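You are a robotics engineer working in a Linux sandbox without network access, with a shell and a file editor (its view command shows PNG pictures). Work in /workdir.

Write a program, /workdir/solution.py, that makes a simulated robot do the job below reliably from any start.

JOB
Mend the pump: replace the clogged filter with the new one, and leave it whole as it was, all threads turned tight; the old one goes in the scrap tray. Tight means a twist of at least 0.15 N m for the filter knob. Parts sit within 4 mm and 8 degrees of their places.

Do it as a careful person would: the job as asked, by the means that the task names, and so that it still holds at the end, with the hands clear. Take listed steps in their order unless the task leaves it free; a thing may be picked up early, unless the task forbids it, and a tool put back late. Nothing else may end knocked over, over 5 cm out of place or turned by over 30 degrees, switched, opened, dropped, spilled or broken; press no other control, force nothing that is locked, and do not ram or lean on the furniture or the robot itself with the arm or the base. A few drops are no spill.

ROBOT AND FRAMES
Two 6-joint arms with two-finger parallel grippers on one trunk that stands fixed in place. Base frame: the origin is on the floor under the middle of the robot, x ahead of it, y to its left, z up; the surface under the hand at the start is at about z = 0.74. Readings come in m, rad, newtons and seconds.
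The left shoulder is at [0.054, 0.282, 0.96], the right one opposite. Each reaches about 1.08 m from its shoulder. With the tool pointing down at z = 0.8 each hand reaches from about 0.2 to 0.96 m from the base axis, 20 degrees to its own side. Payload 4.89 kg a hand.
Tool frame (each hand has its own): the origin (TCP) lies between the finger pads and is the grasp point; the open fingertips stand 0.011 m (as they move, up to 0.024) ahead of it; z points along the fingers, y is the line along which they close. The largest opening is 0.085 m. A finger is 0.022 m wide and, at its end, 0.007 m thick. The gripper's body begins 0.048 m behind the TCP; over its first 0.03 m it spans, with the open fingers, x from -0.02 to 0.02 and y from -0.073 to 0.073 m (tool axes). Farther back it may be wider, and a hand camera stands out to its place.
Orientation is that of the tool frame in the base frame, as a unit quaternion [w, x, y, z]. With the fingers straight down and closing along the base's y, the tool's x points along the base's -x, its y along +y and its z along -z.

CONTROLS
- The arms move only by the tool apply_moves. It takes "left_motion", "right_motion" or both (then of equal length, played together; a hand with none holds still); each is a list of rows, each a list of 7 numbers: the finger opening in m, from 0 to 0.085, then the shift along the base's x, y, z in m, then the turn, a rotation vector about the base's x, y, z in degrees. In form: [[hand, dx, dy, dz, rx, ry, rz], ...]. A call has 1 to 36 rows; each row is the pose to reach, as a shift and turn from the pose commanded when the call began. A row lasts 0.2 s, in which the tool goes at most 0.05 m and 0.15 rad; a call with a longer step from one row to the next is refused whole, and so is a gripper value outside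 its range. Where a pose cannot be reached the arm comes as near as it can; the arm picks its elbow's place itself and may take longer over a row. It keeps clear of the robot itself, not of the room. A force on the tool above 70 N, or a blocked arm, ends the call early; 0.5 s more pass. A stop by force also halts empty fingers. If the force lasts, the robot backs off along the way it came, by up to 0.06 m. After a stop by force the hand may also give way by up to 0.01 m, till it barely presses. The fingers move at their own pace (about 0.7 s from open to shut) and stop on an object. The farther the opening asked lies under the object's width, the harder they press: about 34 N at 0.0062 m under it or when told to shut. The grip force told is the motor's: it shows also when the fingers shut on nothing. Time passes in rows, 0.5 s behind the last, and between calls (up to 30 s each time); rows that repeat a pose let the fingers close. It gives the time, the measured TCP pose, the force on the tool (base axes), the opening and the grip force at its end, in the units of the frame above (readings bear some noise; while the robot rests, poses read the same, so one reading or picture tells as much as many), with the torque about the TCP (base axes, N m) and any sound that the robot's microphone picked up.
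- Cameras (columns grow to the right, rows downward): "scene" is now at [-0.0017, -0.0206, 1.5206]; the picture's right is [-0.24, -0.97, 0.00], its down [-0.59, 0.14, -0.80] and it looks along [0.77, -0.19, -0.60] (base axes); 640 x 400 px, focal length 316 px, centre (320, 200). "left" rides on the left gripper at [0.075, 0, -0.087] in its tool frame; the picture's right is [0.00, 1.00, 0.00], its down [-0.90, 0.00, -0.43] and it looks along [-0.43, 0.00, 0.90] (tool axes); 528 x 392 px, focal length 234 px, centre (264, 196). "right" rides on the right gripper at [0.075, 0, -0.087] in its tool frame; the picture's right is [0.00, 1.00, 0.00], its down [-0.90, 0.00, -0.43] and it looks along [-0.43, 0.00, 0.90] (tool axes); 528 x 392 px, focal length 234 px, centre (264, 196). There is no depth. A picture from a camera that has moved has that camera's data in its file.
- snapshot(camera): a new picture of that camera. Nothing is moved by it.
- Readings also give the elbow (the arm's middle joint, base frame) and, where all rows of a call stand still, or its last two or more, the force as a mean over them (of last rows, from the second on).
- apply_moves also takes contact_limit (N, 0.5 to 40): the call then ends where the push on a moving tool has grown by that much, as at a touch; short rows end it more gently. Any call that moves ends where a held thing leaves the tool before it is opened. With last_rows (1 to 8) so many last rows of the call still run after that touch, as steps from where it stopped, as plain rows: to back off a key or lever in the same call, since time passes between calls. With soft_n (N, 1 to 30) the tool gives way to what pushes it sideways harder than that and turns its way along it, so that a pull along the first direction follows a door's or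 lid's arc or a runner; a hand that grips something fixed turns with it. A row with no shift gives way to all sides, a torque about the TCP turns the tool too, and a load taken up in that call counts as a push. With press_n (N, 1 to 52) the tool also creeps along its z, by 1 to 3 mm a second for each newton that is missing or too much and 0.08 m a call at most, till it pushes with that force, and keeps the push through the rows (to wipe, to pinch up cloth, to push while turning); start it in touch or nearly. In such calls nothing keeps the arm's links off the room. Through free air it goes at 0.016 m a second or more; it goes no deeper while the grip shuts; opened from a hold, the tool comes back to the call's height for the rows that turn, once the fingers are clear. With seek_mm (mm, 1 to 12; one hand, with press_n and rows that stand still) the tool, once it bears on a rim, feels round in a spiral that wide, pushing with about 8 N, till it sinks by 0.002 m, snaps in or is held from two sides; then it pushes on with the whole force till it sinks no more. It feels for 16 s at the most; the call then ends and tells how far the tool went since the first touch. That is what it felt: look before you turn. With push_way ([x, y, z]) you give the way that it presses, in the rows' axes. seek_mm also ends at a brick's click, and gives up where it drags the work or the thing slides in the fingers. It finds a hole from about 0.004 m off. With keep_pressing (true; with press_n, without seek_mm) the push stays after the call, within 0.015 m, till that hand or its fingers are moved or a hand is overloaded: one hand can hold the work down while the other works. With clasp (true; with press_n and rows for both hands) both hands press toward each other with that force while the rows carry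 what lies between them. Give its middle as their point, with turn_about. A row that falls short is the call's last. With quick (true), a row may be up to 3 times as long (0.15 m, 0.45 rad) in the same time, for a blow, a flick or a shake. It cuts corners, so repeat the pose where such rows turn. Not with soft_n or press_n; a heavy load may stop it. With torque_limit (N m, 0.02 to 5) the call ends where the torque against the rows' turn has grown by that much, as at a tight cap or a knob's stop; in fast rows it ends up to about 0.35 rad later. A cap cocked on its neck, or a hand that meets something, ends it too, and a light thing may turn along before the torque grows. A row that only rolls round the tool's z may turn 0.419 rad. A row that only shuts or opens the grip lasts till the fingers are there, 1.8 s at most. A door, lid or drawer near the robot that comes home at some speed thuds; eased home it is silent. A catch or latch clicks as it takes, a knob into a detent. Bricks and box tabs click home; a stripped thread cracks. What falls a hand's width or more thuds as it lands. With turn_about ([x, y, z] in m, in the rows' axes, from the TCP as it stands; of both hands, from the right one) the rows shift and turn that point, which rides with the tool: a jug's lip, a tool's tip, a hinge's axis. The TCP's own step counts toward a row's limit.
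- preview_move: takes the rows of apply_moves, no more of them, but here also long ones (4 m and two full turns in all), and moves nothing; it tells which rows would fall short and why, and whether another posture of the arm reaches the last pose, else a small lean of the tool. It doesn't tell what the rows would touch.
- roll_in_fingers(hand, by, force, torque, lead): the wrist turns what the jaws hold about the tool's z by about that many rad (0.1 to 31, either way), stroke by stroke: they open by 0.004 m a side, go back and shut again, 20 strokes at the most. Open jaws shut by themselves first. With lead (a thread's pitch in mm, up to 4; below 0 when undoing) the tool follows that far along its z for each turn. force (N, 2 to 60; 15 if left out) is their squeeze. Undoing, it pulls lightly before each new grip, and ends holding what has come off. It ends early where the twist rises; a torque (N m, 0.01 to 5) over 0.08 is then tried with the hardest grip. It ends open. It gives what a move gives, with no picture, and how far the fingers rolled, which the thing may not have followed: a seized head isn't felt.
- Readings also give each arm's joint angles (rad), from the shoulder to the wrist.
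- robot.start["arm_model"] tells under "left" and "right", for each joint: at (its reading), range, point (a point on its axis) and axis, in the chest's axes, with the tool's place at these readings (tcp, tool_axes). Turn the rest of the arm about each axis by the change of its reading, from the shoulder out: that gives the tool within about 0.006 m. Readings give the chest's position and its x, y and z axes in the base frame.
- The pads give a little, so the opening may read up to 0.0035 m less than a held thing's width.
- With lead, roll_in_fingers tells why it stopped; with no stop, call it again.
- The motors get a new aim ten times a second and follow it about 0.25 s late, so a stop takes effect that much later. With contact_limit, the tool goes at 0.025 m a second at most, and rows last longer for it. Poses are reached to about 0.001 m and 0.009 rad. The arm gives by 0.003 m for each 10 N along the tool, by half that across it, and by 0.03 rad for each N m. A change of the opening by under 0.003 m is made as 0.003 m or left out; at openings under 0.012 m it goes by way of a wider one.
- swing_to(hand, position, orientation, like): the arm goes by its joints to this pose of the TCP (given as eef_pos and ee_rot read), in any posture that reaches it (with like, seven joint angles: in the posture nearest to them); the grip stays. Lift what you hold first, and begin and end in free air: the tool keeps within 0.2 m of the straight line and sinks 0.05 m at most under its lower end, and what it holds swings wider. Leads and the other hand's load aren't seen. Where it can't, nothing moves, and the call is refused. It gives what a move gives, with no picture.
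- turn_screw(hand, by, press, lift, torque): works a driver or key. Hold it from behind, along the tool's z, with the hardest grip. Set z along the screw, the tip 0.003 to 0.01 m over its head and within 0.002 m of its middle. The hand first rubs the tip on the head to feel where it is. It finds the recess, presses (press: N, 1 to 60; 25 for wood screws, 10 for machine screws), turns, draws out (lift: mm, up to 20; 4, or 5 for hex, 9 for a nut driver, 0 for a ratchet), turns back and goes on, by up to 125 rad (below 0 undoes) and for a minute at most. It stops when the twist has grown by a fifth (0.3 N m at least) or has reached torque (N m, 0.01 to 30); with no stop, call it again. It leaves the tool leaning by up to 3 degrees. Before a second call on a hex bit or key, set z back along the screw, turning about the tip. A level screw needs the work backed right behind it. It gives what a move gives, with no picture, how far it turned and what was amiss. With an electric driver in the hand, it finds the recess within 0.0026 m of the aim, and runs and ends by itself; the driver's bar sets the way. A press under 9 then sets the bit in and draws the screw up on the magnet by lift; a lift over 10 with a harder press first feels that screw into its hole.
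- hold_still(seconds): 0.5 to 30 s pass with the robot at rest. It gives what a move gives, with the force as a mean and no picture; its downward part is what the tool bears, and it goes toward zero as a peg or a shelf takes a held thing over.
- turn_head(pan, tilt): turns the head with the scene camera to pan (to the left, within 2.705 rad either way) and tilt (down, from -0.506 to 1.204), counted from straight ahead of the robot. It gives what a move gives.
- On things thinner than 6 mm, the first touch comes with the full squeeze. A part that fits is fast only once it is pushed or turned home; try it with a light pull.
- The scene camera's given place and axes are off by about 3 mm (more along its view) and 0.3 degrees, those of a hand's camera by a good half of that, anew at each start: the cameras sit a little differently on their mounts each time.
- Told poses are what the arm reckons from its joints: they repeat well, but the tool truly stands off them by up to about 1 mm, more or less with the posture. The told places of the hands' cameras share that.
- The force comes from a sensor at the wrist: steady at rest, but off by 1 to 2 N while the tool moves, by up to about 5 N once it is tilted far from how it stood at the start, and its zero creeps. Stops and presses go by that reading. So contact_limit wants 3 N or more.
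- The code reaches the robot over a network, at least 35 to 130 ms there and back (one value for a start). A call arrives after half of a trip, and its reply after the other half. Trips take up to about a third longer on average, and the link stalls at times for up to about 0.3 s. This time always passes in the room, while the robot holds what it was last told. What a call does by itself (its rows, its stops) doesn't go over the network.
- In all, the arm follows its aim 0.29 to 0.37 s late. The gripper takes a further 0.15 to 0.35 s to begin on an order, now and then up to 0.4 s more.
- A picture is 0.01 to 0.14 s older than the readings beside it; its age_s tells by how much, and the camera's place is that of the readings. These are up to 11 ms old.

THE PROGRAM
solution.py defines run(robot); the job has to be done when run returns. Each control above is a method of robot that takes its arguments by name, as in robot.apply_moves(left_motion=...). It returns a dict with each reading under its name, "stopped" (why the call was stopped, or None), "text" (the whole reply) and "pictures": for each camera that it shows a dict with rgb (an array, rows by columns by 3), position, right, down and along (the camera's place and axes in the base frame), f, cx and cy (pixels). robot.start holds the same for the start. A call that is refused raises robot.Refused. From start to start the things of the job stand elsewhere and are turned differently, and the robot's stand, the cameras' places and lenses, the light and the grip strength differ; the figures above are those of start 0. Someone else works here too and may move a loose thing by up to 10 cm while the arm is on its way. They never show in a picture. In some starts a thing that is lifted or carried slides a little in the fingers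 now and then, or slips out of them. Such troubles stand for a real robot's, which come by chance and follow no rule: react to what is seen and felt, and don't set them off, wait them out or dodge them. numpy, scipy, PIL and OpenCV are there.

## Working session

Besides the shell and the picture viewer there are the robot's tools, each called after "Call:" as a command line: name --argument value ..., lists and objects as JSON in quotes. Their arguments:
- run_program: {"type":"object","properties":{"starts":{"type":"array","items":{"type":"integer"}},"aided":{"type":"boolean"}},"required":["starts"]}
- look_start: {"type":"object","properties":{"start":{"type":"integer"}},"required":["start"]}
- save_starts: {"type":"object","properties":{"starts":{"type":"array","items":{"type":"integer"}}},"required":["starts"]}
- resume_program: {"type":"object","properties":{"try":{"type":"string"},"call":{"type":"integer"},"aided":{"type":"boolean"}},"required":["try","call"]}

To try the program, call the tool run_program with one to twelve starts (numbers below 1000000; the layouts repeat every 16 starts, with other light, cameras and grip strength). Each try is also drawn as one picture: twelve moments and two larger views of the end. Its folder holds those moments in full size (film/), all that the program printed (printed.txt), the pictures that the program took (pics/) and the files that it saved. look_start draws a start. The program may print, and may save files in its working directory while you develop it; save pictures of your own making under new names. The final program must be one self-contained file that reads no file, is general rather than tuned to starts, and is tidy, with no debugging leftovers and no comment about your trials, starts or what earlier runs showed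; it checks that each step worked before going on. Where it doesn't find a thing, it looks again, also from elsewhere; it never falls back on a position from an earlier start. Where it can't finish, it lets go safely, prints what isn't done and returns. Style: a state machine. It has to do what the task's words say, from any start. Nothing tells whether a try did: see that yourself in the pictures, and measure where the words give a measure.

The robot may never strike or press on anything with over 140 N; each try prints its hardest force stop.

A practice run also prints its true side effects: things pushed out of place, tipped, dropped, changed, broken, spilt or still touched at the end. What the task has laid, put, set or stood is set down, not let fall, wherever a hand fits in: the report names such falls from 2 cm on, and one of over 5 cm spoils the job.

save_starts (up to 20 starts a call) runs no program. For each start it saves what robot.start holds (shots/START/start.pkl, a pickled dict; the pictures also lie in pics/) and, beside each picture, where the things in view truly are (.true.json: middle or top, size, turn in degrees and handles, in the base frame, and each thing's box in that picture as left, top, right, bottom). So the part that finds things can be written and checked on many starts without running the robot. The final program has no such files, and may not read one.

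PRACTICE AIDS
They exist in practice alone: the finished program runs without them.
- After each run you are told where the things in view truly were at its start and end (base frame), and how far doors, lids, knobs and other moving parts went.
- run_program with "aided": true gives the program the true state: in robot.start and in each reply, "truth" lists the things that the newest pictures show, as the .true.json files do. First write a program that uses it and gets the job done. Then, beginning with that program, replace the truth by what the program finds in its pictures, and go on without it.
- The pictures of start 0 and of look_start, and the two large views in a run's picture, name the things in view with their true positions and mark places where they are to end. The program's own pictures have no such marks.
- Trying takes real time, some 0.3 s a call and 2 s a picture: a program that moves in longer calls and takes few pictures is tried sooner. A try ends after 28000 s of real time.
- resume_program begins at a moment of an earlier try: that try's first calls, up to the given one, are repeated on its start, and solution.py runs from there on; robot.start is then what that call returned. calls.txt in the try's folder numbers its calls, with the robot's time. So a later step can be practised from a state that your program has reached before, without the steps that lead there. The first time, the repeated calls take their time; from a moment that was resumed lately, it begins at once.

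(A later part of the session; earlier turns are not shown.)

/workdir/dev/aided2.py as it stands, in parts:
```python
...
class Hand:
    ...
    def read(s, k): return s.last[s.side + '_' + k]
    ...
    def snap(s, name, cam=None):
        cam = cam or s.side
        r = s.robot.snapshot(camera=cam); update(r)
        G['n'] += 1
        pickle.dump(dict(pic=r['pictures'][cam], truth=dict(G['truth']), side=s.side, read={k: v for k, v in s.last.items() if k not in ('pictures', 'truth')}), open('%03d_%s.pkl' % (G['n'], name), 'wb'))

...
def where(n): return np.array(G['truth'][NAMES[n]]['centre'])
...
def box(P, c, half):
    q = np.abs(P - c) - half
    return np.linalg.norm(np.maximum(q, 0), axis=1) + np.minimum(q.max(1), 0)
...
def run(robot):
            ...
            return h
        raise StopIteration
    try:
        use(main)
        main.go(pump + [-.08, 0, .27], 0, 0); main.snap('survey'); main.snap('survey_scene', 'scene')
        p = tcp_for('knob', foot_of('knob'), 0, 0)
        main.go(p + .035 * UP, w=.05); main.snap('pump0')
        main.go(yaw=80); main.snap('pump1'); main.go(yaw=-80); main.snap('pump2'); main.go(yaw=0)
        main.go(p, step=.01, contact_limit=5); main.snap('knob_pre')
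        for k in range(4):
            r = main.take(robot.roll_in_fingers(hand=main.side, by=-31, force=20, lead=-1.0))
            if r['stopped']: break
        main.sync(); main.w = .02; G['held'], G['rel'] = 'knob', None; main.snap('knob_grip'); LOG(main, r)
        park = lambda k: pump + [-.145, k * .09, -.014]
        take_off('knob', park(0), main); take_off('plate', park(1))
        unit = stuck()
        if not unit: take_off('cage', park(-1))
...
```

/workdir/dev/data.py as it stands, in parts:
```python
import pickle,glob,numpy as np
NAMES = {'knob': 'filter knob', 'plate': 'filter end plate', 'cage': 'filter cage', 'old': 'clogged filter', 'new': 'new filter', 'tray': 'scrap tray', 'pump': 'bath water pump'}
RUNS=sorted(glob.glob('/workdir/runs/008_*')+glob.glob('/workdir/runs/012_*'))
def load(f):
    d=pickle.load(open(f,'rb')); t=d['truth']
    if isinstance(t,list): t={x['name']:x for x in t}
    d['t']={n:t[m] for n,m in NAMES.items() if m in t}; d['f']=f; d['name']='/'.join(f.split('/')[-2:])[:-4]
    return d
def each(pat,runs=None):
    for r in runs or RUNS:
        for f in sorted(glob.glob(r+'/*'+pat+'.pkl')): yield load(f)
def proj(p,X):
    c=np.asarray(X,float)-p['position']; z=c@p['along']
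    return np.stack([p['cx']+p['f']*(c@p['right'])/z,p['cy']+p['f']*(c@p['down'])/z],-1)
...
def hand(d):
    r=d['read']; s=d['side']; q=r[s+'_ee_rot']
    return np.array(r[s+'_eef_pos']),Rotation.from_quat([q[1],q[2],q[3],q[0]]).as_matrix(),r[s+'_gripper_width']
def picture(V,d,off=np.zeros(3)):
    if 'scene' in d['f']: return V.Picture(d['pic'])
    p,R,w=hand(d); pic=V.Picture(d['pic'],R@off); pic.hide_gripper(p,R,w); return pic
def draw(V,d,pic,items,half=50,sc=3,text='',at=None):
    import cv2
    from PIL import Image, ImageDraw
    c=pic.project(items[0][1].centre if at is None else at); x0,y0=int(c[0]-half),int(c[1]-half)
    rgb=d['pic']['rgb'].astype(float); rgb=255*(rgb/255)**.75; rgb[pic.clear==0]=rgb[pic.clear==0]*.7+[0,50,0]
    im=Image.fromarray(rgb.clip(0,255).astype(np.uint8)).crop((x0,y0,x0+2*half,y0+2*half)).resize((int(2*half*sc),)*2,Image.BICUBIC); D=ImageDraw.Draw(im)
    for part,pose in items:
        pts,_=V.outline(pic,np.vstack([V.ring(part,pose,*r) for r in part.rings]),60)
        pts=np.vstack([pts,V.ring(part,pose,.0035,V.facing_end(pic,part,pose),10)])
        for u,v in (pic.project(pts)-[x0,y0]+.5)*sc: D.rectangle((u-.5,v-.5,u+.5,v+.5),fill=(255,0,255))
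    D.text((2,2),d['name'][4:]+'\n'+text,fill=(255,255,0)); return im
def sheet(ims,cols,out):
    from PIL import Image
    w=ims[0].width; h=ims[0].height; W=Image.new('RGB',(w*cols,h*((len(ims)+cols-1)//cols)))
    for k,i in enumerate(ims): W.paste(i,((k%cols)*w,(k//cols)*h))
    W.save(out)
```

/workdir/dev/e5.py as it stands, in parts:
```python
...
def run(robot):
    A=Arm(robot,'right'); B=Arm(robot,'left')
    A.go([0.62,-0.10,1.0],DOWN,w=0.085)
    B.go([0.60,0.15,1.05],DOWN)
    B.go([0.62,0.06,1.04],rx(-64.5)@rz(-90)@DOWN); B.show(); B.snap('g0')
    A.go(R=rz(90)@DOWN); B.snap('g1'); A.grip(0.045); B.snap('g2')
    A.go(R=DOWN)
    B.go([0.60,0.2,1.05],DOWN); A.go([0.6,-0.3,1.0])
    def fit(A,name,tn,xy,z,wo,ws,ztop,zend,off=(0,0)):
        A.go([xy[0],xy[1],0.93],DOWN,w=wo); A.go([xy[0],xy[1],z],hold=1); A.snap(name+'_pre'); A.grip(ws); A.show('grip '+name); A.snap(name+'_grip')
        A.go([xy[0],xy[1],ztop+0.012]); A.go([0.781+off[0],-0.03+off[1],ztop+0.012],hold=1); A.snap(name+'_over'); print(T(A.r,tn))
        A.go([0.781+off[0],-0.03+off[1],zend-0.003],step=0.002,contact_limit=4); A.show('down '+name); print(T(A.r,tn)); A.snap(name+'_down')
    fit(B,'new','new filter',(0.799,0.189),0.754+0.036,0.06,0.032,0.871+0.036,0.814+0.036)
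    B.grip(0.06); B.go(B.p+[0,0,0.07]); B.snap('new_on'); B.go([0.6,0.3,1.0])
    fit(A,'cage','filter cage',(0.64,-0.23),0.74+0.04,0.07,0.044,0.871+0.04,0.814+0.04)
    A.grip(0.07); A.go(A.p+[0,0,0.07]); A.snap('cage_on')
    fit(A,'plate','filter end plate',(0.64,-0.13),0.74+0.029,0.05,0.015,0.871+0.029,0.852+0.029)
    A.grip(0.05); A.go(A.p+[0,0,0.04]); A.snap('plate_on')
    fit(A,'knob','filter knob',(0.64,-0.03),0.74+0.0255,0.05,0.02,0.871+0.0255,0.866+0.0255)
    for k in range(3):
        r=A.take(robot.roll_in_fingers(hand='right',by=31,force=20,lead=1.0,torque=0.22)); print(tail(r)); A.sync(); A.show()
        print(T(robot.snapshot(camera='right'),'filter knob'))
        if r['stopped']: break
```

View /workdir/m1.png

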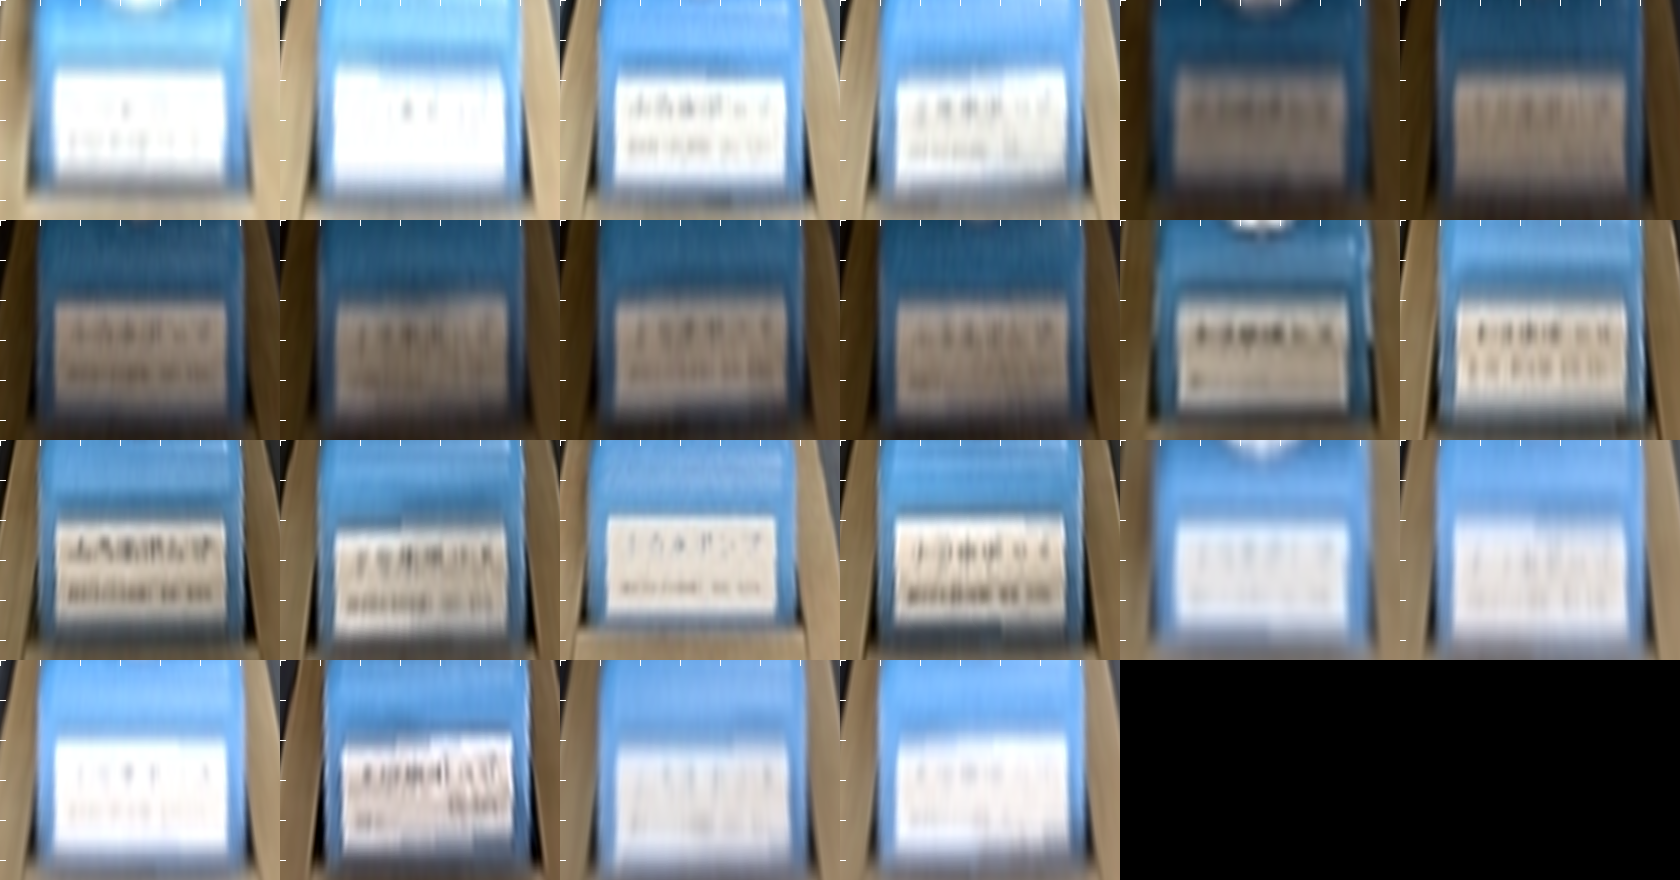

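```bash
cd /workdir; cat > dev/vis.py <<'E'
import copy
from dataclasses import dataclass, replace
from enum import Enum, auto
from itertools import product
from typing import NamedTuple

import cv2
import numpy as np
from scipy.spatial.transform import Rotation

# ---------------------------------------------------------------- the kit (metres, base frame)

EX, EY, UP = np.eye(3)
FLAT = EX + EY
TABLE, BOARD, TRAY_FLOOR, NEST_TOP, BODY_TOP, ROD_TIP = .740, .754, .758, .778, .814, .871
BORE = .0035

# Weights on the step in log red, green and blue from the surroundings to a thing.
DARK, BLUE, WHITE, PALE, ANY = (-.4, -.35, -.25), (-.6, 0., .6), (.25, .25, .6), (.7, 0., -.4), None


class Pose(NamedTuple):
    centre: np.ndarray
    axis: np.ndarray    # from the foot to the top


@dataclass(frozen=True, eq=False)
class Part:
    name: str
    points: np.ndarray  # its hull about its centre, with z along its axis
    tint: tuple
    seat: float = 0.    # height of its foot on the pump
    bores: tuple = ()   # the ends that show a hole: 1 top, -1 foot
    width: float = 0.   # finger opening while it is held
    shut: float = 0.    # opening asked for to hold it
    tips: float = 0.    # height of the fingertips above its foot

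    @property
    def radius(self):
        return self.points[:, 0].max()

    @property
    def height(self):
        return np.ptp(self.points[:, 2])


def circle(radius, z, n=48):
    angle = np.linspace(0, 2 * np.pi, n, endpoint=False)
    return np.stack([radius * np.cos(angle), radius * np.sin(angle), np.full(n, z)], 1)


def turned(*profile):
    """Hull points of a turned part from its (radius, height) profile."""
    return np.vstack([circle(r, h - profile[-1][1] / 2) for r, h in profile])


def corners(x, y, z):
    return np.array(list(product(x, y, z)))


KNOB = Part('knob', turned((.0153, 0), (.0155, .0125), (.01, .0165), (.002, .018)),
            DARK, .866, (-1,), .030, .020, .0025)
PLATE = Part('end plate', turned((.0248, 0), (.025, .001), (.025, .004), (.013, .014)),
             BLUE, .852, (1, -1), .026, .018, .0052)
CAGE = Part('cage', turned((.0235, 0), (.0235, .038)), WHITE, BODY_TOP, (1,), .047, .042, .016)
NEW = Part('new filter', turned((.019, 0), (.019, .034)), WHITE, BODY_TOP, (1, -1), .028, .024, .012)
OLD = replace(NEW, name='clogged filter', tint=ANY)
LABEL = Part('pump label', corners((-.0125, .0125), (-.021, .021), (.028,)), PALE, .7935)


def unit(v):
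    return v / np.linalg.norm(v, axis=-1, keepdims=True)


def span(a, b):
    """Level distance between two points."""
    return float(np.linalg.norm((a - b)[:2]))


def placed(points, pose):
    u = unit(np.cross(EY if abs(pose.axis[1]) < .7 else EX, pose.axis))
    return pose.centre + points @ np.array([u, np.cross(pose.axis, u), pose.axis])


def standing(part, place, level):
    return Pose(place * FLAT + (level + part.height / 2) * UP, UP)


def underside(part, pose):
    return placed(part.points, pose)[:, 2].min()


def tip_ahead(opening):
    """How far the fingertips stand ahead of the TCP."""
    return float(np.interp(opening, [0, .02, .03, .04, .05, .06, .07, .085],
                           [.0237, .0239, .0232, .0222, .0205, .0186, .0159, .0107]))


# ---------------------------------------------------------------- seeing

class Picture:
    """A camera picture with its geometry and a mask of the pixels that count."""

    def __init__(self, shot, correction=0.):
        self.axes = np.array([shot['right'], shot['down'], shot['along']], float)
        self.origin = np.array(shot['position'], float) + correction
        self.f, self.middle = shot['f'], np.array([shot['cx'], shot['cy']]) - .5
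        self.rgb = cv2.GaussianBlur(shot['rgb'].astype(np.float32), (0, 0), .6)
        self.clear = np.ones(self.rgb.shape[:2], np.uint8)

    def project(self, points):
        q = (points - self.origin) @ self.axes.T
        return self.middle + self.f * q[..., :2] / np.maximum(q[..., 2:], 1e-3)

    def seen_from(self, position, frame):
        """The same picture with its camera given in another frame."""
        other = copy.copy(self)
        other.origin, other.axes = (self.origin - position) @ frame, self.axes @ frame
        return other

    def without(self, *bodies):
        """The same picture with these convex bodies masked."""
        other = copy.copy(self)
        other.clear = self.clear.copy()
        for points in bodies:
            pixels = np.clip(self.project(points), -5000, 5000).round().astype(np.int32)
            cv2.fillConvexPoly(other.clear, cv2.convexHull(pixels), 0)
        return other

    def sample(self, pixels):
        """Log colour at a 2-D array of pixels, and which of them count."""
        grid = pixels.astype(np.float32)
        colour = cv2.remap(self.rgb, grid, None, cv2.INTER_LINEAR, borderMode=cv2.BORDER_REPLICATE)
        return np.log(colour + 12), cv2.remap(self.clear, grid, None, cv2.INTER_NEAREST) > 0

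    def colour(self, points):
        """Median log colour of the points."""
        colour, seen = self.sample(self.project(points)[None])
        return np.median(colour[seen] if seen.any() else colour[0], axis=0)

    def plan_view(self, middle, reach, level, cell):
        """Level grid of points round a place, with their log colours and mask."""
        steps = np.arange(-reach, reach, cell)
        points = middle * FLAT + np.stack(np.meshgrid(steps, steps, [level], indexing='ij'), -1)[:, :, 0]
        return (points, *self.sample(self.project(points)))


def gripper_shades(opening):
    """Convex bodies (tool axes) that cover the gripper in its own camera's view."""
    tip, half = tip_ahead(opening), opening / 2
    side = [corners((-.012, .012), (half, half + .009), (tip + .001, tip - .04)),
            corners((-.015, .015), (half + .001, half + .02), (tip - .036, tip - .05)),
            np.vstack([corners((-.02, .02), (half + .004, half + .038), (tip - .04, tip - .05)),
                       corners((-.02, .028), (.012, .078), (-.06, -.065))])]
    return side + [body * [1, -1, 1] for body in side] + [corners((-.02, .025), (-.04, .04), (-.046, -.065))]


def contrast(tint, step):
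    return np.linalg.norm(step, axis=-1) / 1.7 if tint is ANY else step @ np.array(tint)


def outline(picture, points, n):
    """Evenly spaced points on the silhouette of a convex body, and their outward normals in the picture."""
    pixels = picture.project(points)
    order = cv2.convexHull(pixels.astype(np.float32), returnPoints=False)[:, 0]
    order = np.append(order, order[0])
    sides = np.diff(pixels[order], axis=0)
    length = np.append(0, np.cumsum(np.linalg.norm(sides, axis=1)))
    at = (np.arange(n) + .5) / n * length[-1]
    normals = unit(sides[np.searchsorted(length, at) - 1]) @ np.array([[0, -1], [1, 0]])
    return np.stack([np.interp(at, length, c) for c in points[order].T], 1), normals


def find_edges(picture, points, normals, tint, reach):
    """Offset (pixels) and strength (0 to 1, NaN if masked) of the best edge along each normal."""
    t = np.arange(-np.ceil(reach) - 2, np.ceil(reach) + 2.1, .5)
    colour, seen = picture.sample(picture.project(points)[:, None] + t[:, None] * normals[:, None])
    step = contrast(tint, colour[:, :-4] - colour[:, 4:]) * (seen[:, :-4] & seen[:, 4:])
    t, rows, middle = t[2:-2], np.arange(len(points)), seen.shape[1] // 2
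    best = np.argmax(step * np.exp(-.5 * (t / reach) ** 2), axis=1)
    near = np.clip(best[:, None] + np.arange(-3, 4), 0, len(t) - 1)
    light = np.exp(2.2 * colour)    # lenses blur light, not its logarithm
    weight = (np.sum((light[:, :-4] - light[:, 4:]) ** 2, axis=-1) * (step > 0))[rows[:, None], near] + 1e-9
    strength = np.where(seen[:, middle - 2:middle + 3].all(1), np.clip(step[rows, best] / .25, 0, 1), np.nan)
    return (weight * t[near]).sum(1) / weight.sum(1), strength


def facing_end(picture, pose):
    return 1 if (picture.origin - pose.centre) @ pose.axis > 0 else -1


def end_ring(picture, part, pose, radius):
    """A circle on the end face that is turned to the camera."""
    return placed(circle(radius, facing_end(picture, pose) * part.height / 2), pose)


def match(picture, part, pose, reach, bore=False):
    """Compare a part's outline with the picture.

    Gives the outline's points, how far each moves outward (pixels) per shift, the offsets to the
    edges found, their weights, and the share of the visible outline that lies on an edge.
    """
    points, normals = outline(picture, placed(part.points, pose), 80)
    offset, strength = find_edges(picture, points, normals, part.tint, reach)
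    if bore and facing_end(picture, pose) in part.bores:
        hole = outline(picture, end_ring(picture, part, pose, BORE), 20)
        both = zip((points, normals, offset, strength), (*hole, *find_edges(picture, *hole, DARK, min(reach, 4))))
        points, normals, offset, strength = map(np.concatenate, both)
    score = np.nansum(strength * np.exp(-.5 * (offset / .9) ** 2)) / max(np.isfinite(strength).sum(), 32)
    weight = np.nan_to_num(strength) / (1 + (2 * offset / reach) ** 2) ** 2
    depth = np.maximum((points - picture.origin) @ picture.axes[2], .01)
    slope = np.sum(normals * (picture.project(points) - picture.middle), axis=1)
    pull = (picture.f * normals @ picture.axes[:2] - slope[:, None] * picture.axes[2]) / depth[:, None]
    return points, pull, offset, weight, score


def narrowing(reach):
    return [reach] * 2 + [max(reach / 2, 2.)] * 2 + [2.] * 3


def solve(jacobian, offset, weight, total):
    """One weighted least squares step for unknowns with a unit normal prior."""
    return np.linalg.solve(jacobian.T @ (weight[:, None] * jacobian) + np.eye(len(total)),
                           jacobian.T @ (weight * offset) - total)


def fit(picture, part, pose, shifts, turns=(), reach=6., bore=False):
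    """Slide a part's outline onto the picture's edges; gives the pose and its score.

    shifts and turns are the free directions and axes, each scaled by its expected error.
    """
    total = np.zeros(len(shifts) + len(turns))
    for reach in narrowing(reach):
        points, pull, offset, weight, score = match(picture, part, pose, reach, bore)
        columns = [pull @ s for s in shifts] + [np.sum(pull * np.cross(a, points - pose.centre), 1) for a in turns]
        step = solve(np.stack(columns, 1), offset, weight, total)
        total += step
        turn = Rotation.from_rotvec(step[len(shifts):] @ np.reshape(turns, (-1, 3)))
        pose = Pose(pose.centre + step[:len(shifts)] @ np.array(shifts), turn.apply(pose.axis))
    return pose, score


def level_shifts(error):
    return [error * EX, error * EY]


def calibrate(views, pump):
    """Pump axis and the camera's mounting error (tool axes) from (picture, tool rotation) views of the end plate."""
    total, place_error, mount_error = np.zeros(5), .01, .003
    for reach in narrowing(8.):
        rows = []
        for picture, rotation in views:
            place = pump + place_error * np.append(total[:2], 0) - mount_error * rotation @ total[2:]
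            pose = Pose(place + (PLATE.seat + PLATE.height / 2) * UP, UP)
            _, pull, offset, weight, score = match(picture, PLATE, pose, reach)
            rows.append((np.hstack([place_error * pull[:, :2], -mount_error * pull @ rotation]), offset, weight, [score]))
        jacobian, offset, weight, scores = map(np.concatenate, zip(*rows))
        total += solve(jacobian, offset, weight, total)
    return pump + place_error * np.append(total[:2], 0), mount_error * total[2:], scores.min()


def bore_darkness(picture, part, pose):
    """How much darker the middle of the facing end is than the face round it."""
    return float(np.mean(picture.colour(end_ring(picture, part, pose, .0075))
                         - picture.colour(end_ring(picture, part, pose, .0016))))


def pump_by_label(picture, pump):
    """The pump's axis from its label, and the score of that fit."""
    guesses = [Pose(pump + LABEL.seat * UP + shift * EX, -EX) for shift in (0, -.004, .004)]
    pose, score = max((fit(picture, LABEL, guess, level_shifts(.005), [.03 * UP], 4.) for guess in guesses),
                      key=lambda found: found[1])
    return pose.centre * FLAT, score
E
python - <<'E'
s=open('/workdir/dev/data.py').read()
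a=s.index('def picture('); b=s.index('def draw(')
s=s[:a]+'''def picture(V,d,off=np.zeros(3)):
    if 'scene' in d['f']: return V.Picture(d['pic'])
    p,R,w=hand(d); return V.Picture(d['pic'],R@off).without(*[p+b@R.T for b in V.gripper_shades(w)])
'''+s[b:]
s=s.replace("np.vstack([V.ring(part,pose,*r) for r in part.rings])","V.placed(part.points,pose)").replace("V.ring(part,pose,.0035,V.facing_end(pic,part,pose),10)","V.end_ring(pic,part,pose,.0035)[::5]")
open('/workdir/dev/data.py','w').write(s)
E
cat > /tmp/t8.py <<'E'
import sys; sys.path.insert(0,'/workdir/dev')
from data import *
import vis as V
from vis import *
np.set_printoptions(precision=2,suppress=True,linewidth=250,floatmode='fixed',sign=' ')
cal=pickle.load(open('/tmp/cal.pkl','rb'))
for pat in ('001_survey','pump0','knob_pre','plate_above','cage_above','old_above','old_lifted','new_over','new_on','cage_over','cage_on','plate_on','knob_over','end'):
    E=[]
    for d in each(pat):
        side,off,p=cal[d['f'].rsplit('/',1)[0]]
        P=np.array(d['t']['pump']['centre'])*FLAT-.014*EX
        if d['side']!=side or span(hand(d)[0],P)>.1: continue
        q,s=pump_by_label(picture(V,d,off),p+[.002,-.002,0]); E.append([*(q-P)[:2]*1e3,*(q-p)[:2]*1e3,s])
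    E=np.array(E); print(pat.ljust(12),len(E),E.mean(0),E.std(0),E[:,-1].min().round(2))
E
python /tmp/t8.py
```

```text
001_survey   16 [ 0.08  0.15  0.03  0.12  0.82] [ 0.54  0.50  0.44  0.39  0.08] 0.7
pump0        16 [-0.18  0.08 -0.23  0.05  0.82] [ 0.34  0.44  0.21  0.21  0.08] 0.67
knob_pre     17 [-0.32  0.03 -0.38  0.01  0.86] [ 0.30  0.32  0.29  0.11  0.07] 0.71
plate_above  15 [-0.13  0.06 -0.12  0.05  0.84] [ 0.36  0.23  0.33  0.30  0.07] 0.7
cage_above   8 [-0.22  0.15 -0.24  0.01  0.83] [ 0.19  0.33  0.31  0.15  0.04] 0.78
old_above    8 [-0.12  0.21 -0.17  0.15  0.84] [ 0.30  0.30  0.26  0.11  0.05] 0.78
old_lifted   8 [-0.15  0.17 -0.33 -0.01  0.84] [ 0.44  0.36  0.29  0.31  0.04] 0.8
new_over     8 [-0.36  0.01 -0.36  0.05  0.81] [ 0.20  0.29  0.33  0.24  0.07] 0.7
new_on       8 [-0.25  0.01 -0.24  0.05  0.83] [ 0.23  0.29  0.35  0.21  0.07] 0.73
cage_over    7 [-0.35  0.36 -0.41  0.20  0.82] [ 0.28  0.36  0.41  0.35  0.04] 0.78
cage_on      7 [-0.31  0.20 -0.37  0.04  0.81] [ 0.25  0.33  0.33  0.27  0.03] 0.77
plate_on     12 [-0.23  0.12 -0.27  0.11  0.83] [ 0.31  0.36  0.40  0.21  0.07] 0.73
knob_over    12 [-0.21  0.02 -0.26  0.00  0.86] [ 0.30  0.25  0.30  0.22  0.06] 0.74
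end          12 [-0.09  0.26 -0.23  0.09  0.81] [ 0.42  0.47  0.49  0.39  0.08] 0.63
```

```bash
cd /workdir; cat >> dev/vis.py <<'E'


def spots(picture, part, middle, reach, level, count=8):
    """Places on a level where something of the part's size and tint stands out on nearly all sides."""
    cell = .003
    points, colour, seen = picture.plan_view(middle, reach, level, cell)
    inner = cv2.GaussianBlur(colour, (0, 0), .3 * part.radius / cell)
    outer = cv2.GaussianBlur(colour, (0, 0), 1.)
    steps = []
    for offset in np.round(circle((part.radius + .6 * part.height + .004) / cell, 0, 8)[:, :2]).astype(int):
        step = contrast(part.tint, inner - np.roll(outer, offset, (0, 1)))
        steps.append(np.where(np.roll(seen, offset, (0, 1)), step, 9.))
    steps = np.sort(steps, axis=0)
    response = (np.where(seen & (steps[3] < 9), steps[1] + steps[3], 0) / 2).astype(np.float32)
    response = cv2.GaussianBlur(response, (0, 0), 1.5)
    peaks = np.argwhere((response == cv2.dilate(response, np.ones((9, 9)))) & (response > .12))
    return [points[tuple(peak)] for peak in sorted(peaks, key=lambda peak: -response[tuple(peak)])][:count]


def resting_poses(picture, part, spot, level):
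    """The ways in which a part seen at this spot may rest on a level."""
    axes = [UP] + [-UP] * (part.bores != (1, -1) or part is PLATE)
    if part is not PLATE:
        axes += list(circle(1, 0, 8)[:4 if part.bores == (1, -1) else 8])
    for axis in axes:
        z = level + (part.height / 2 if axis[2] else part.radius)
        ray = spot - picture.origin
        yield Pose(picture.origin + ray * (z - picture.origin[2]) / ray[2], axis)


def settle(picture, part, pose, reach):
    """Fit a resting part; the score also weighs whether its facing end shows a hole where it should."""
    turns = [] if pose.axis[2] else [.4 * UP]
    pose, score = fit(picture, part, pose, level_shifts(.01) + [.001 * UP], turns, reach)
    sight = picture.origin - pose.centre
    legible = np.clip(2.5 * abs(unit(sight) @ pose.axis) - .5, 0, 1) * (picture.f * BORE / np.linalg.norm(sight) > 2)
    holed = np.clip((bore_darkness(picture, part, pose) - .1) / .25, 0, 1)
    return pose, score - .3 * legible * abs(holed - (facing_end(picture, pose) in part.bores))


def find_tray(picture, middle, reach):
    """The middle of the red tray, or None."""
    cell = .003
    points, colour, seen = picture.plan_view(middle, reach, (BOARD + NEST_TOP) / 2, cell)
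    red = (colour[..., 0] - colour[..., 1:].max(-1) > .7) & seen
    count, _, boxes, _ = cv2.connectedComponentsWithStats(red.astype(np.uint8))
    trays = [box for box in boxes[1:] if .09 < min(box[2:4]) * cell and max(box[2:4]) * cell < .17 and box[4] * cell ** 2 > .005]
    if not trays:
        return None
    left, top, width, height, _ = max(trays, key=lambda box: box[4])
    return (points[top, left] + points[top + height - 1, left + width - 1]) / 2 * FLAT
E
cat > /tmp/t9.py <<'E'
import sys; sys.path.insert(0,'/workdir/dev')
from data import *
import vis as V, json, time
from vis import *
from PIL import Image
np.set_printoptions(precision=1,suppress=True,linewidth=250,floatmode='fixed',sign=' ')
ims=[]
for i in range(16):
    st=pickle.load(open(f'/workdir/shots/{i}/start.pkl','rb')); pic=Picture(st['pictures']['scene'])
    T={t['name']:t for t in json.load(open(glob.glob(f'/workdir/shots/{i}/pics/*scene*.true.json')[0]))['things']}
    P=np.array(T['filter knob']['centre'])*FLAT
    tray=find_tray(pic,.75*EX,.55)
    c=spots(pic,replace(PLATE,points=turned((.025,0),(.025,.05))),tray,.35,.81,30)
    c=[q for q in c if abs(q[0]-tray[0])<.1 and span(q,tray)<.33]
    print(i,(tray-P)[:2]*1e3,[(q-P)[:2]*1e3 for q in c[:5]])
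    if i in(0,3,6,9):
        pts,col,seen=pic.plan_view(P,.9,.74,.004); im=((np.exp(col)-12)*seen[...,None]*1.4).clip(0,255).astype(np.uint8); im[::25,::5]=255; im[::5,::25]=255; im[224:227,224:227]=[255,0,0]
        ims.append(Image.fromarray(im[::-1,::-1]))
sheet(ims,4,'/workdir/m1.png')
E
python /tmp/t9.py
```

```text
0 [  23.5 -181.0] [array([  75.5, -177.0]), array([114.5, -42.0]), array([ 90.5, -33.0]), array([ 48.5,   3.0]), array([ 108.5, -372.0])]
1 [  14.5 -193.0] [array([51.5, -3.0]), array([  69.5, -132.0]), array([ 102.5,    3.0]), array([-29.5,   9.0]), array([-29.5, -18.0])]
2 [  22.5 -182.5] [array([  80.5, -130.5]), array([ 116.5,    4.5]), array([ 47.5,   7.5]), array([-18.5,  16.5]), array([-18.5, -13.5])]
3 [  35.0 -193.0] [array([ 78.0,   0.0]), array([  90.0, -129.0]), array([ 129.0,    6.0]), array([-6.0, 12.0])]
4 [  20.5 -180.5] [array([  78.5, -137.5]), array([ 45.5,  12.5]), array([111.5,  -2.5]), array([-26.5, -11.5]), array([  84.5,  120.5])]
5 [  15.0 -188.5] [array([  73.0, -124.5]), array([ 103.0,   10.5]), array([ 43.0, -10.5]), array([ 73.0,  22.5]), array([  46.0, -175.5])]
6 [  21.5 -186.0] [array([ 52.5,   4.0]), array([ 109.5,   37.0]), array([ 85.5,  43.0]), array([ 73.5, -98.0]), array([-19.5,  16.0])]
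7 [  29.5 -186.0] [array([  84.5, -125.0]), array([ 123.5,   13.0]), array([ 90.5,  25.0]), array([  93.5, -401.0]), array([60.5, -8.0])]
8 [  29.0 -181.5] [array([  81.0, -189.5]), array([111.0, -72.5]), array([  75.0, -411.5]), array([ 63.0,  17.5]), array([  -9.0, -243.5])]
9 [  28.0 -188.5] [array([56.0, -1.5]), array([ 116.0,   70.5]), array([ 86.0, -70.5]), array([ 101.0, -412.5]), array([-19.0,  16.5])]
10 [  21.0 -179.5] [array([ 112.0,   25.5]), array([ 88.0,  37.5]), array([ 46.0,   1.5]), array([  82.0, -109.5]), array([-23.0,  19.5])]
11 [  17.5 -191.5] [array([ 48.5,   1.5]), array([  78.5, -139.5]), array([114.5,  -7.5]), array([-26.5, -25.5]), array([ -17.5, -250.5])]
12 [  25.0 -189.0] [array([ 53.0,   4.0]), array([ 119.0,   52.0]), array([ 86.0, -83.0]), array([ 95.0,  58.0]), array([  71.0, -356.0])]
13 [  25.0 -185.5] [array([  77.0, -121.5]), array([ 86.0,  28.5]), array([ 119.0,   13.5]), array([56.0, -7.5]), array([-16.0, -13.5])]
14 [  29.0 -187.0] [array([ 75.0,  15.0]), array([  81.0, -123.0]), array([ 123.0,   15.0]), array([-15.0, -12.0])]
15 [  19.5 -187.5] [array([ 83.5,  32.5]), array([ 110.5,   23.5]), array([44.5, -3.5]), array([  74.5, -111.5]), array([-21.5, -18.5])]
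```

View /workdir/m1.png

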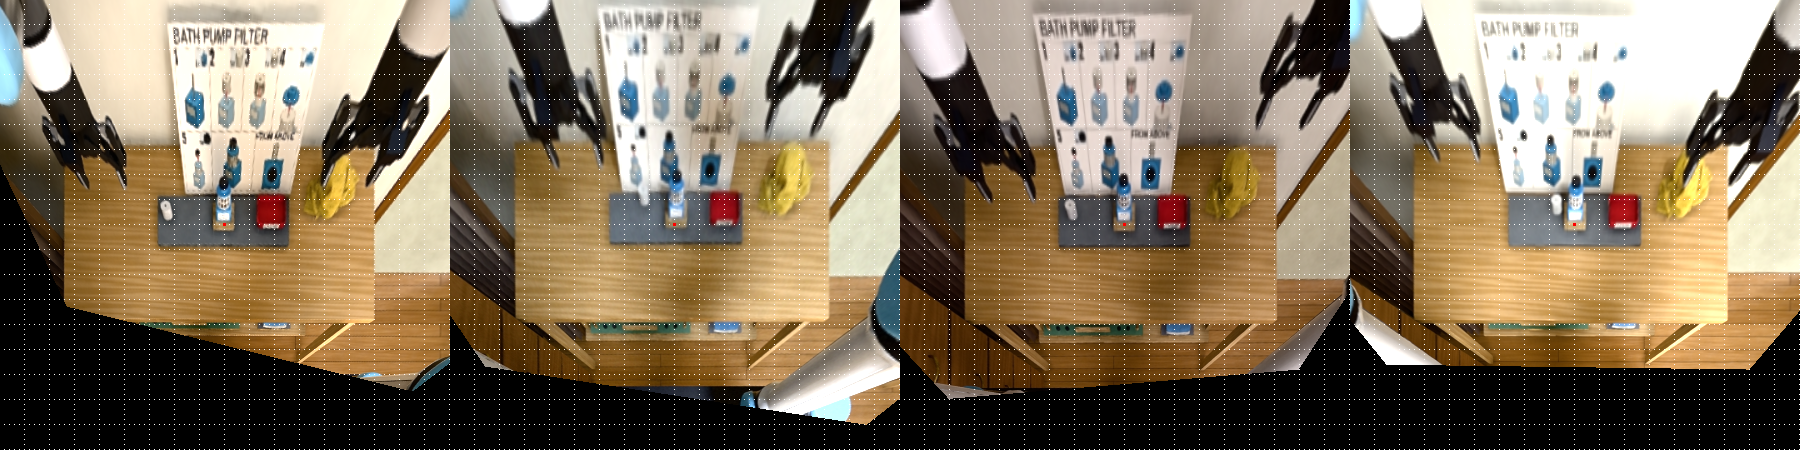

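```bash
cd /workdir; cat >> dev/vis.py <<'E'


def find_pump(picture, middle, reach):
    """The place that looks most like the whole pump in its nest on the board, and how much it does."""
    def colour(*offsets):
        return np.mean([picture.plan_view(middle + [x, side * y, 0], reach, z, .003)[1]
                        for x, y, z in offsets for side in (1, -1)], axis=0)

    blue = colour((-.025, .012, .812), (-.02, .023, BODY_TOP), (-.019, .004, .856), (-.008, .02, .856))
    pale = colour((-.028, .012, .795), (-.028, .004, .787), (-.023, .004, .833), (-.02, .011, .833))
    dark = colour((0, .004, .882), (-.013, .004, .875))
    nest = colour((-.041, .02, .768), (-.036, .03, NEST_TOP))
    board = colour((-.065, .02, BOARD), (-.03, .06, BOARD))
    signs = [contrast(BLUE, blue - pale), contrast(DARK, dark - pale), contrast(DARK, board - pale), contrast(BLUE, board - nest)]
    likeness = np.prod(np.clip(signs, 0, 1), axis=0) ** .25
    best = np.unravel_index(np.argmax(likeness), likeness.shape)
    return picture.plan_view(middle, reach, 0., .003)[0][best], float(likeness[best])
E
cat > /tmp/t9.py <<'E'
import sys; sys.path.insert(0,'/workdir/dev')
from data import *
import vis as V, json, time
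from vis import *
np.set_printoptions(precision=0,suppress=True,linewidth=250,floatmode='fixed',sign=' ')
for i in range(16):
    st=pickle.load(open(f'/workdir/shots/{i}/start.pkl','rb')); pic=Picture(st['pictures']['scene'])
    T={t['name']:t for t in json.load(open(glob.glob(f'/workdir/shots/{i}/pics/*scene*.true.json')[0]))['things']}
    P=np.array(T['filter knob']['centre'])*FLAT; t=time.time()
    q,s=find_pump(pic,.75*EX,.5); t=time.time()-t
    pic.rgb[tuple(slice(int(c)-25,int(c)+25) for c in pic.project(P+.81*UP)[::-1])]=100
    print(i,(q-P)[:2]*1e3,'%.2f without %.2f  %.2fs'%(s,find_pump(pic,.75*EX,.5)[1],t),end=' | ')
print()
for d in each('001_survey'):
    P=np.array(d['t']['knob']['centre'])*FLAT; pic=picture(V,d); q,s=find_pump(pic,P,.1); tr=find_tray(pic,P,.35)
    print((q-P)[:2]*1e3,'%.2f'%s,None if tr is None else (tr-P)[:2]*1e3,end=' | ')
E
python /tmp/t9.py
cat > /tmp/t10.py <<'E'
import sys; sys.path.insert(0,'/workdir/dev')
from data import *
import vis as V
from vis import *
np.set_printoptions(precision=2,suppress=True,linewidth=250,floatmode='fixed',sign=' ')
cal=pickle.load(open('/tmp/cal.pkl','rb')); A={}
for pat in ('pump0','plate_above','cage_above','old_above','new_on','cage_on','plate_on','knob_parked','end','old_lifted'):
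    for d in each(pat):
        side,off,p=cal[d['f'].rsplit('/',1)[0]]
        P=np.array(d['t']['pump']['centre'])*FLAT-.014*EX
        if d['side']!=side or span(hand(d)[0],P)>.02: continue
        pic=picture(V,d,off); q,s=pump_by_label(pic,p); row=[]
        for part in (KNOB,PLATE,CAGE,NEW,OLD):
            pose,s=fit(pic,part,standing(part,q,part.seat),level_shifts(.0004)+[.001*UP],reach=3); row.append(s)
            if s>.55 and part in (KNOB,PLATE) : pic=pic.without(placed(part.points*1.08,pose))
        c=picture(V,d,off).colour(circle(.012,.848)+q); lab=pic.colour(placed(LABEL.points*[.5,.5,1],Pose(q+LABEL.seat*UP,-EX)))
        A.setdefault(pat,[]).append(row+[c[0]-c[2],c.mean()-lab.mean()])
for k,a in A.items(): a=np.array(a); print(k.ljust(12),len(a),a.min(0),a.max(0))
E
echo; python /tmp/t10.py
```

```text
0 [ 3.  4.] 0.68 without 0.30  0.17s | 1 [-6. -5.] 0.55 without 0.26  0.12s | 2 [ 2.  1.] 0.71 without 0.30  0.14s | 3 [13. -5.] 0.54 without 0.23  0.13s | 4 [ 0.  6.] 0.55 without 0.29  0.12s | 5 [-7. -2.] 0.71 without 0.25  0.13s | 6 [ 1.  2.] 0.63 without 0.28  0.13s | 7 [ 9.  2.] 0.63 without 0.29  0.13s | 8 [ 7.  8.] 0.60 without 0.34  0.14s | 9 [ 6.  1.] 0.56 without 0.24  0.12s | 10 [-1.  7.] 0.66 without 0.30  0.11s | 11 [-3. -5.] 0.53 without 0.32  0.11s | 12 [ 3. -1.] 0.61 without 0.42  0.12s | 13 [ 6.  4.] 0.65 without 0.25  0.13s | 14 [ 10.   1.] 0.59 without 0.26  0.13s | 15 [ 2. -4.] 0.71 without 0.25  0.12s | 
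[ 2.  2.] 0.63 [  25. -183.] | [ 5. -1.] 0.53 [  27. -189.] | [ 5.  2.] 0.62 [  25. -186.] | [ 2.  2.] 0.82 [  24. -183.] | [ 2.  2.] 0.80 [  25. -183.] | [ 2. -1.] 0.53 [  27. -189.] | [-1.  2.] 0.60 [  21. -185.] | [ 2. -1.] 0.67 [  22. -186.] | [ 5.  2.] 0.62 [  25. -186.] | [-1. -1.] 0.82 [  22. -186.] | [-1. -1.] 0.70 [  24. -186.] | [ 2. -1.] 0.52 [  24. -186.] | [ 2.  2.] 0.59 [  25. -188.] | [-1. -1.] 0.58 [  21. -189.] | [-1. -1.] 0.60 [  22. -188.] | [-1. -1.] 0.66 [  22. -186.] | 
pump0        16 [ 0.50  0.69  0.44  0.23  0.27 -0.71 -1.44] [ 0.84  0.96  0.77  0.31  0.38 -0.40 -0.89]
plate_above  15 [ 0.07  0.91  0.57  0.25  0.28 -1.06 -0.76] [ 0.24  0.97  0.76  0.35  0.37 -0.72 -0.39]
cage_above   8 [ 0.04  0.14  0.89  0.16  0.19 -0.02 -0.08] [ 0.15  0.20  0.97  0.20  0.22  0.11  0.15]
old_above    8 [ 0.09  0.14  0.07  0.17  0.87  0.46 -1.27] [ 0.18  0.18  0.14  0.53  0.96  1.17 -0.82]
new_on       8 [ 0.05  0.13  0.12  0.87  0.91 -0.07 -0.22] [ 0.15  0.17  0.14  0.95  0.95  0.07 -0.01]
cage_on      7 [ 0.03  0.13  0.90  0.16  0.19 -0.01 -0.09] [ 0.14  0.20  0.97  0.20  0.22  0.12  0.12]
plate_on     12 [ 0.08  0.86  0.00  0.20  0.23 -1.19 -0.77] [ 0.29  0.97  0.78  0.39  0.42 -0.81 -0.42]
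end          12 [ 0.51  0.65  0.00  0.16  0.21 -1.27 -1.59] [ 0.85  0.94  0.71  0.31  0.37 -0.58 -0.76]
old_lifted   8 [ 0.00  0.08  0.10  0.04  0.05 -0.59 -0.59] [ 0.09  0.10  0.17  0.10  0.14  0.10 -0.38]
```

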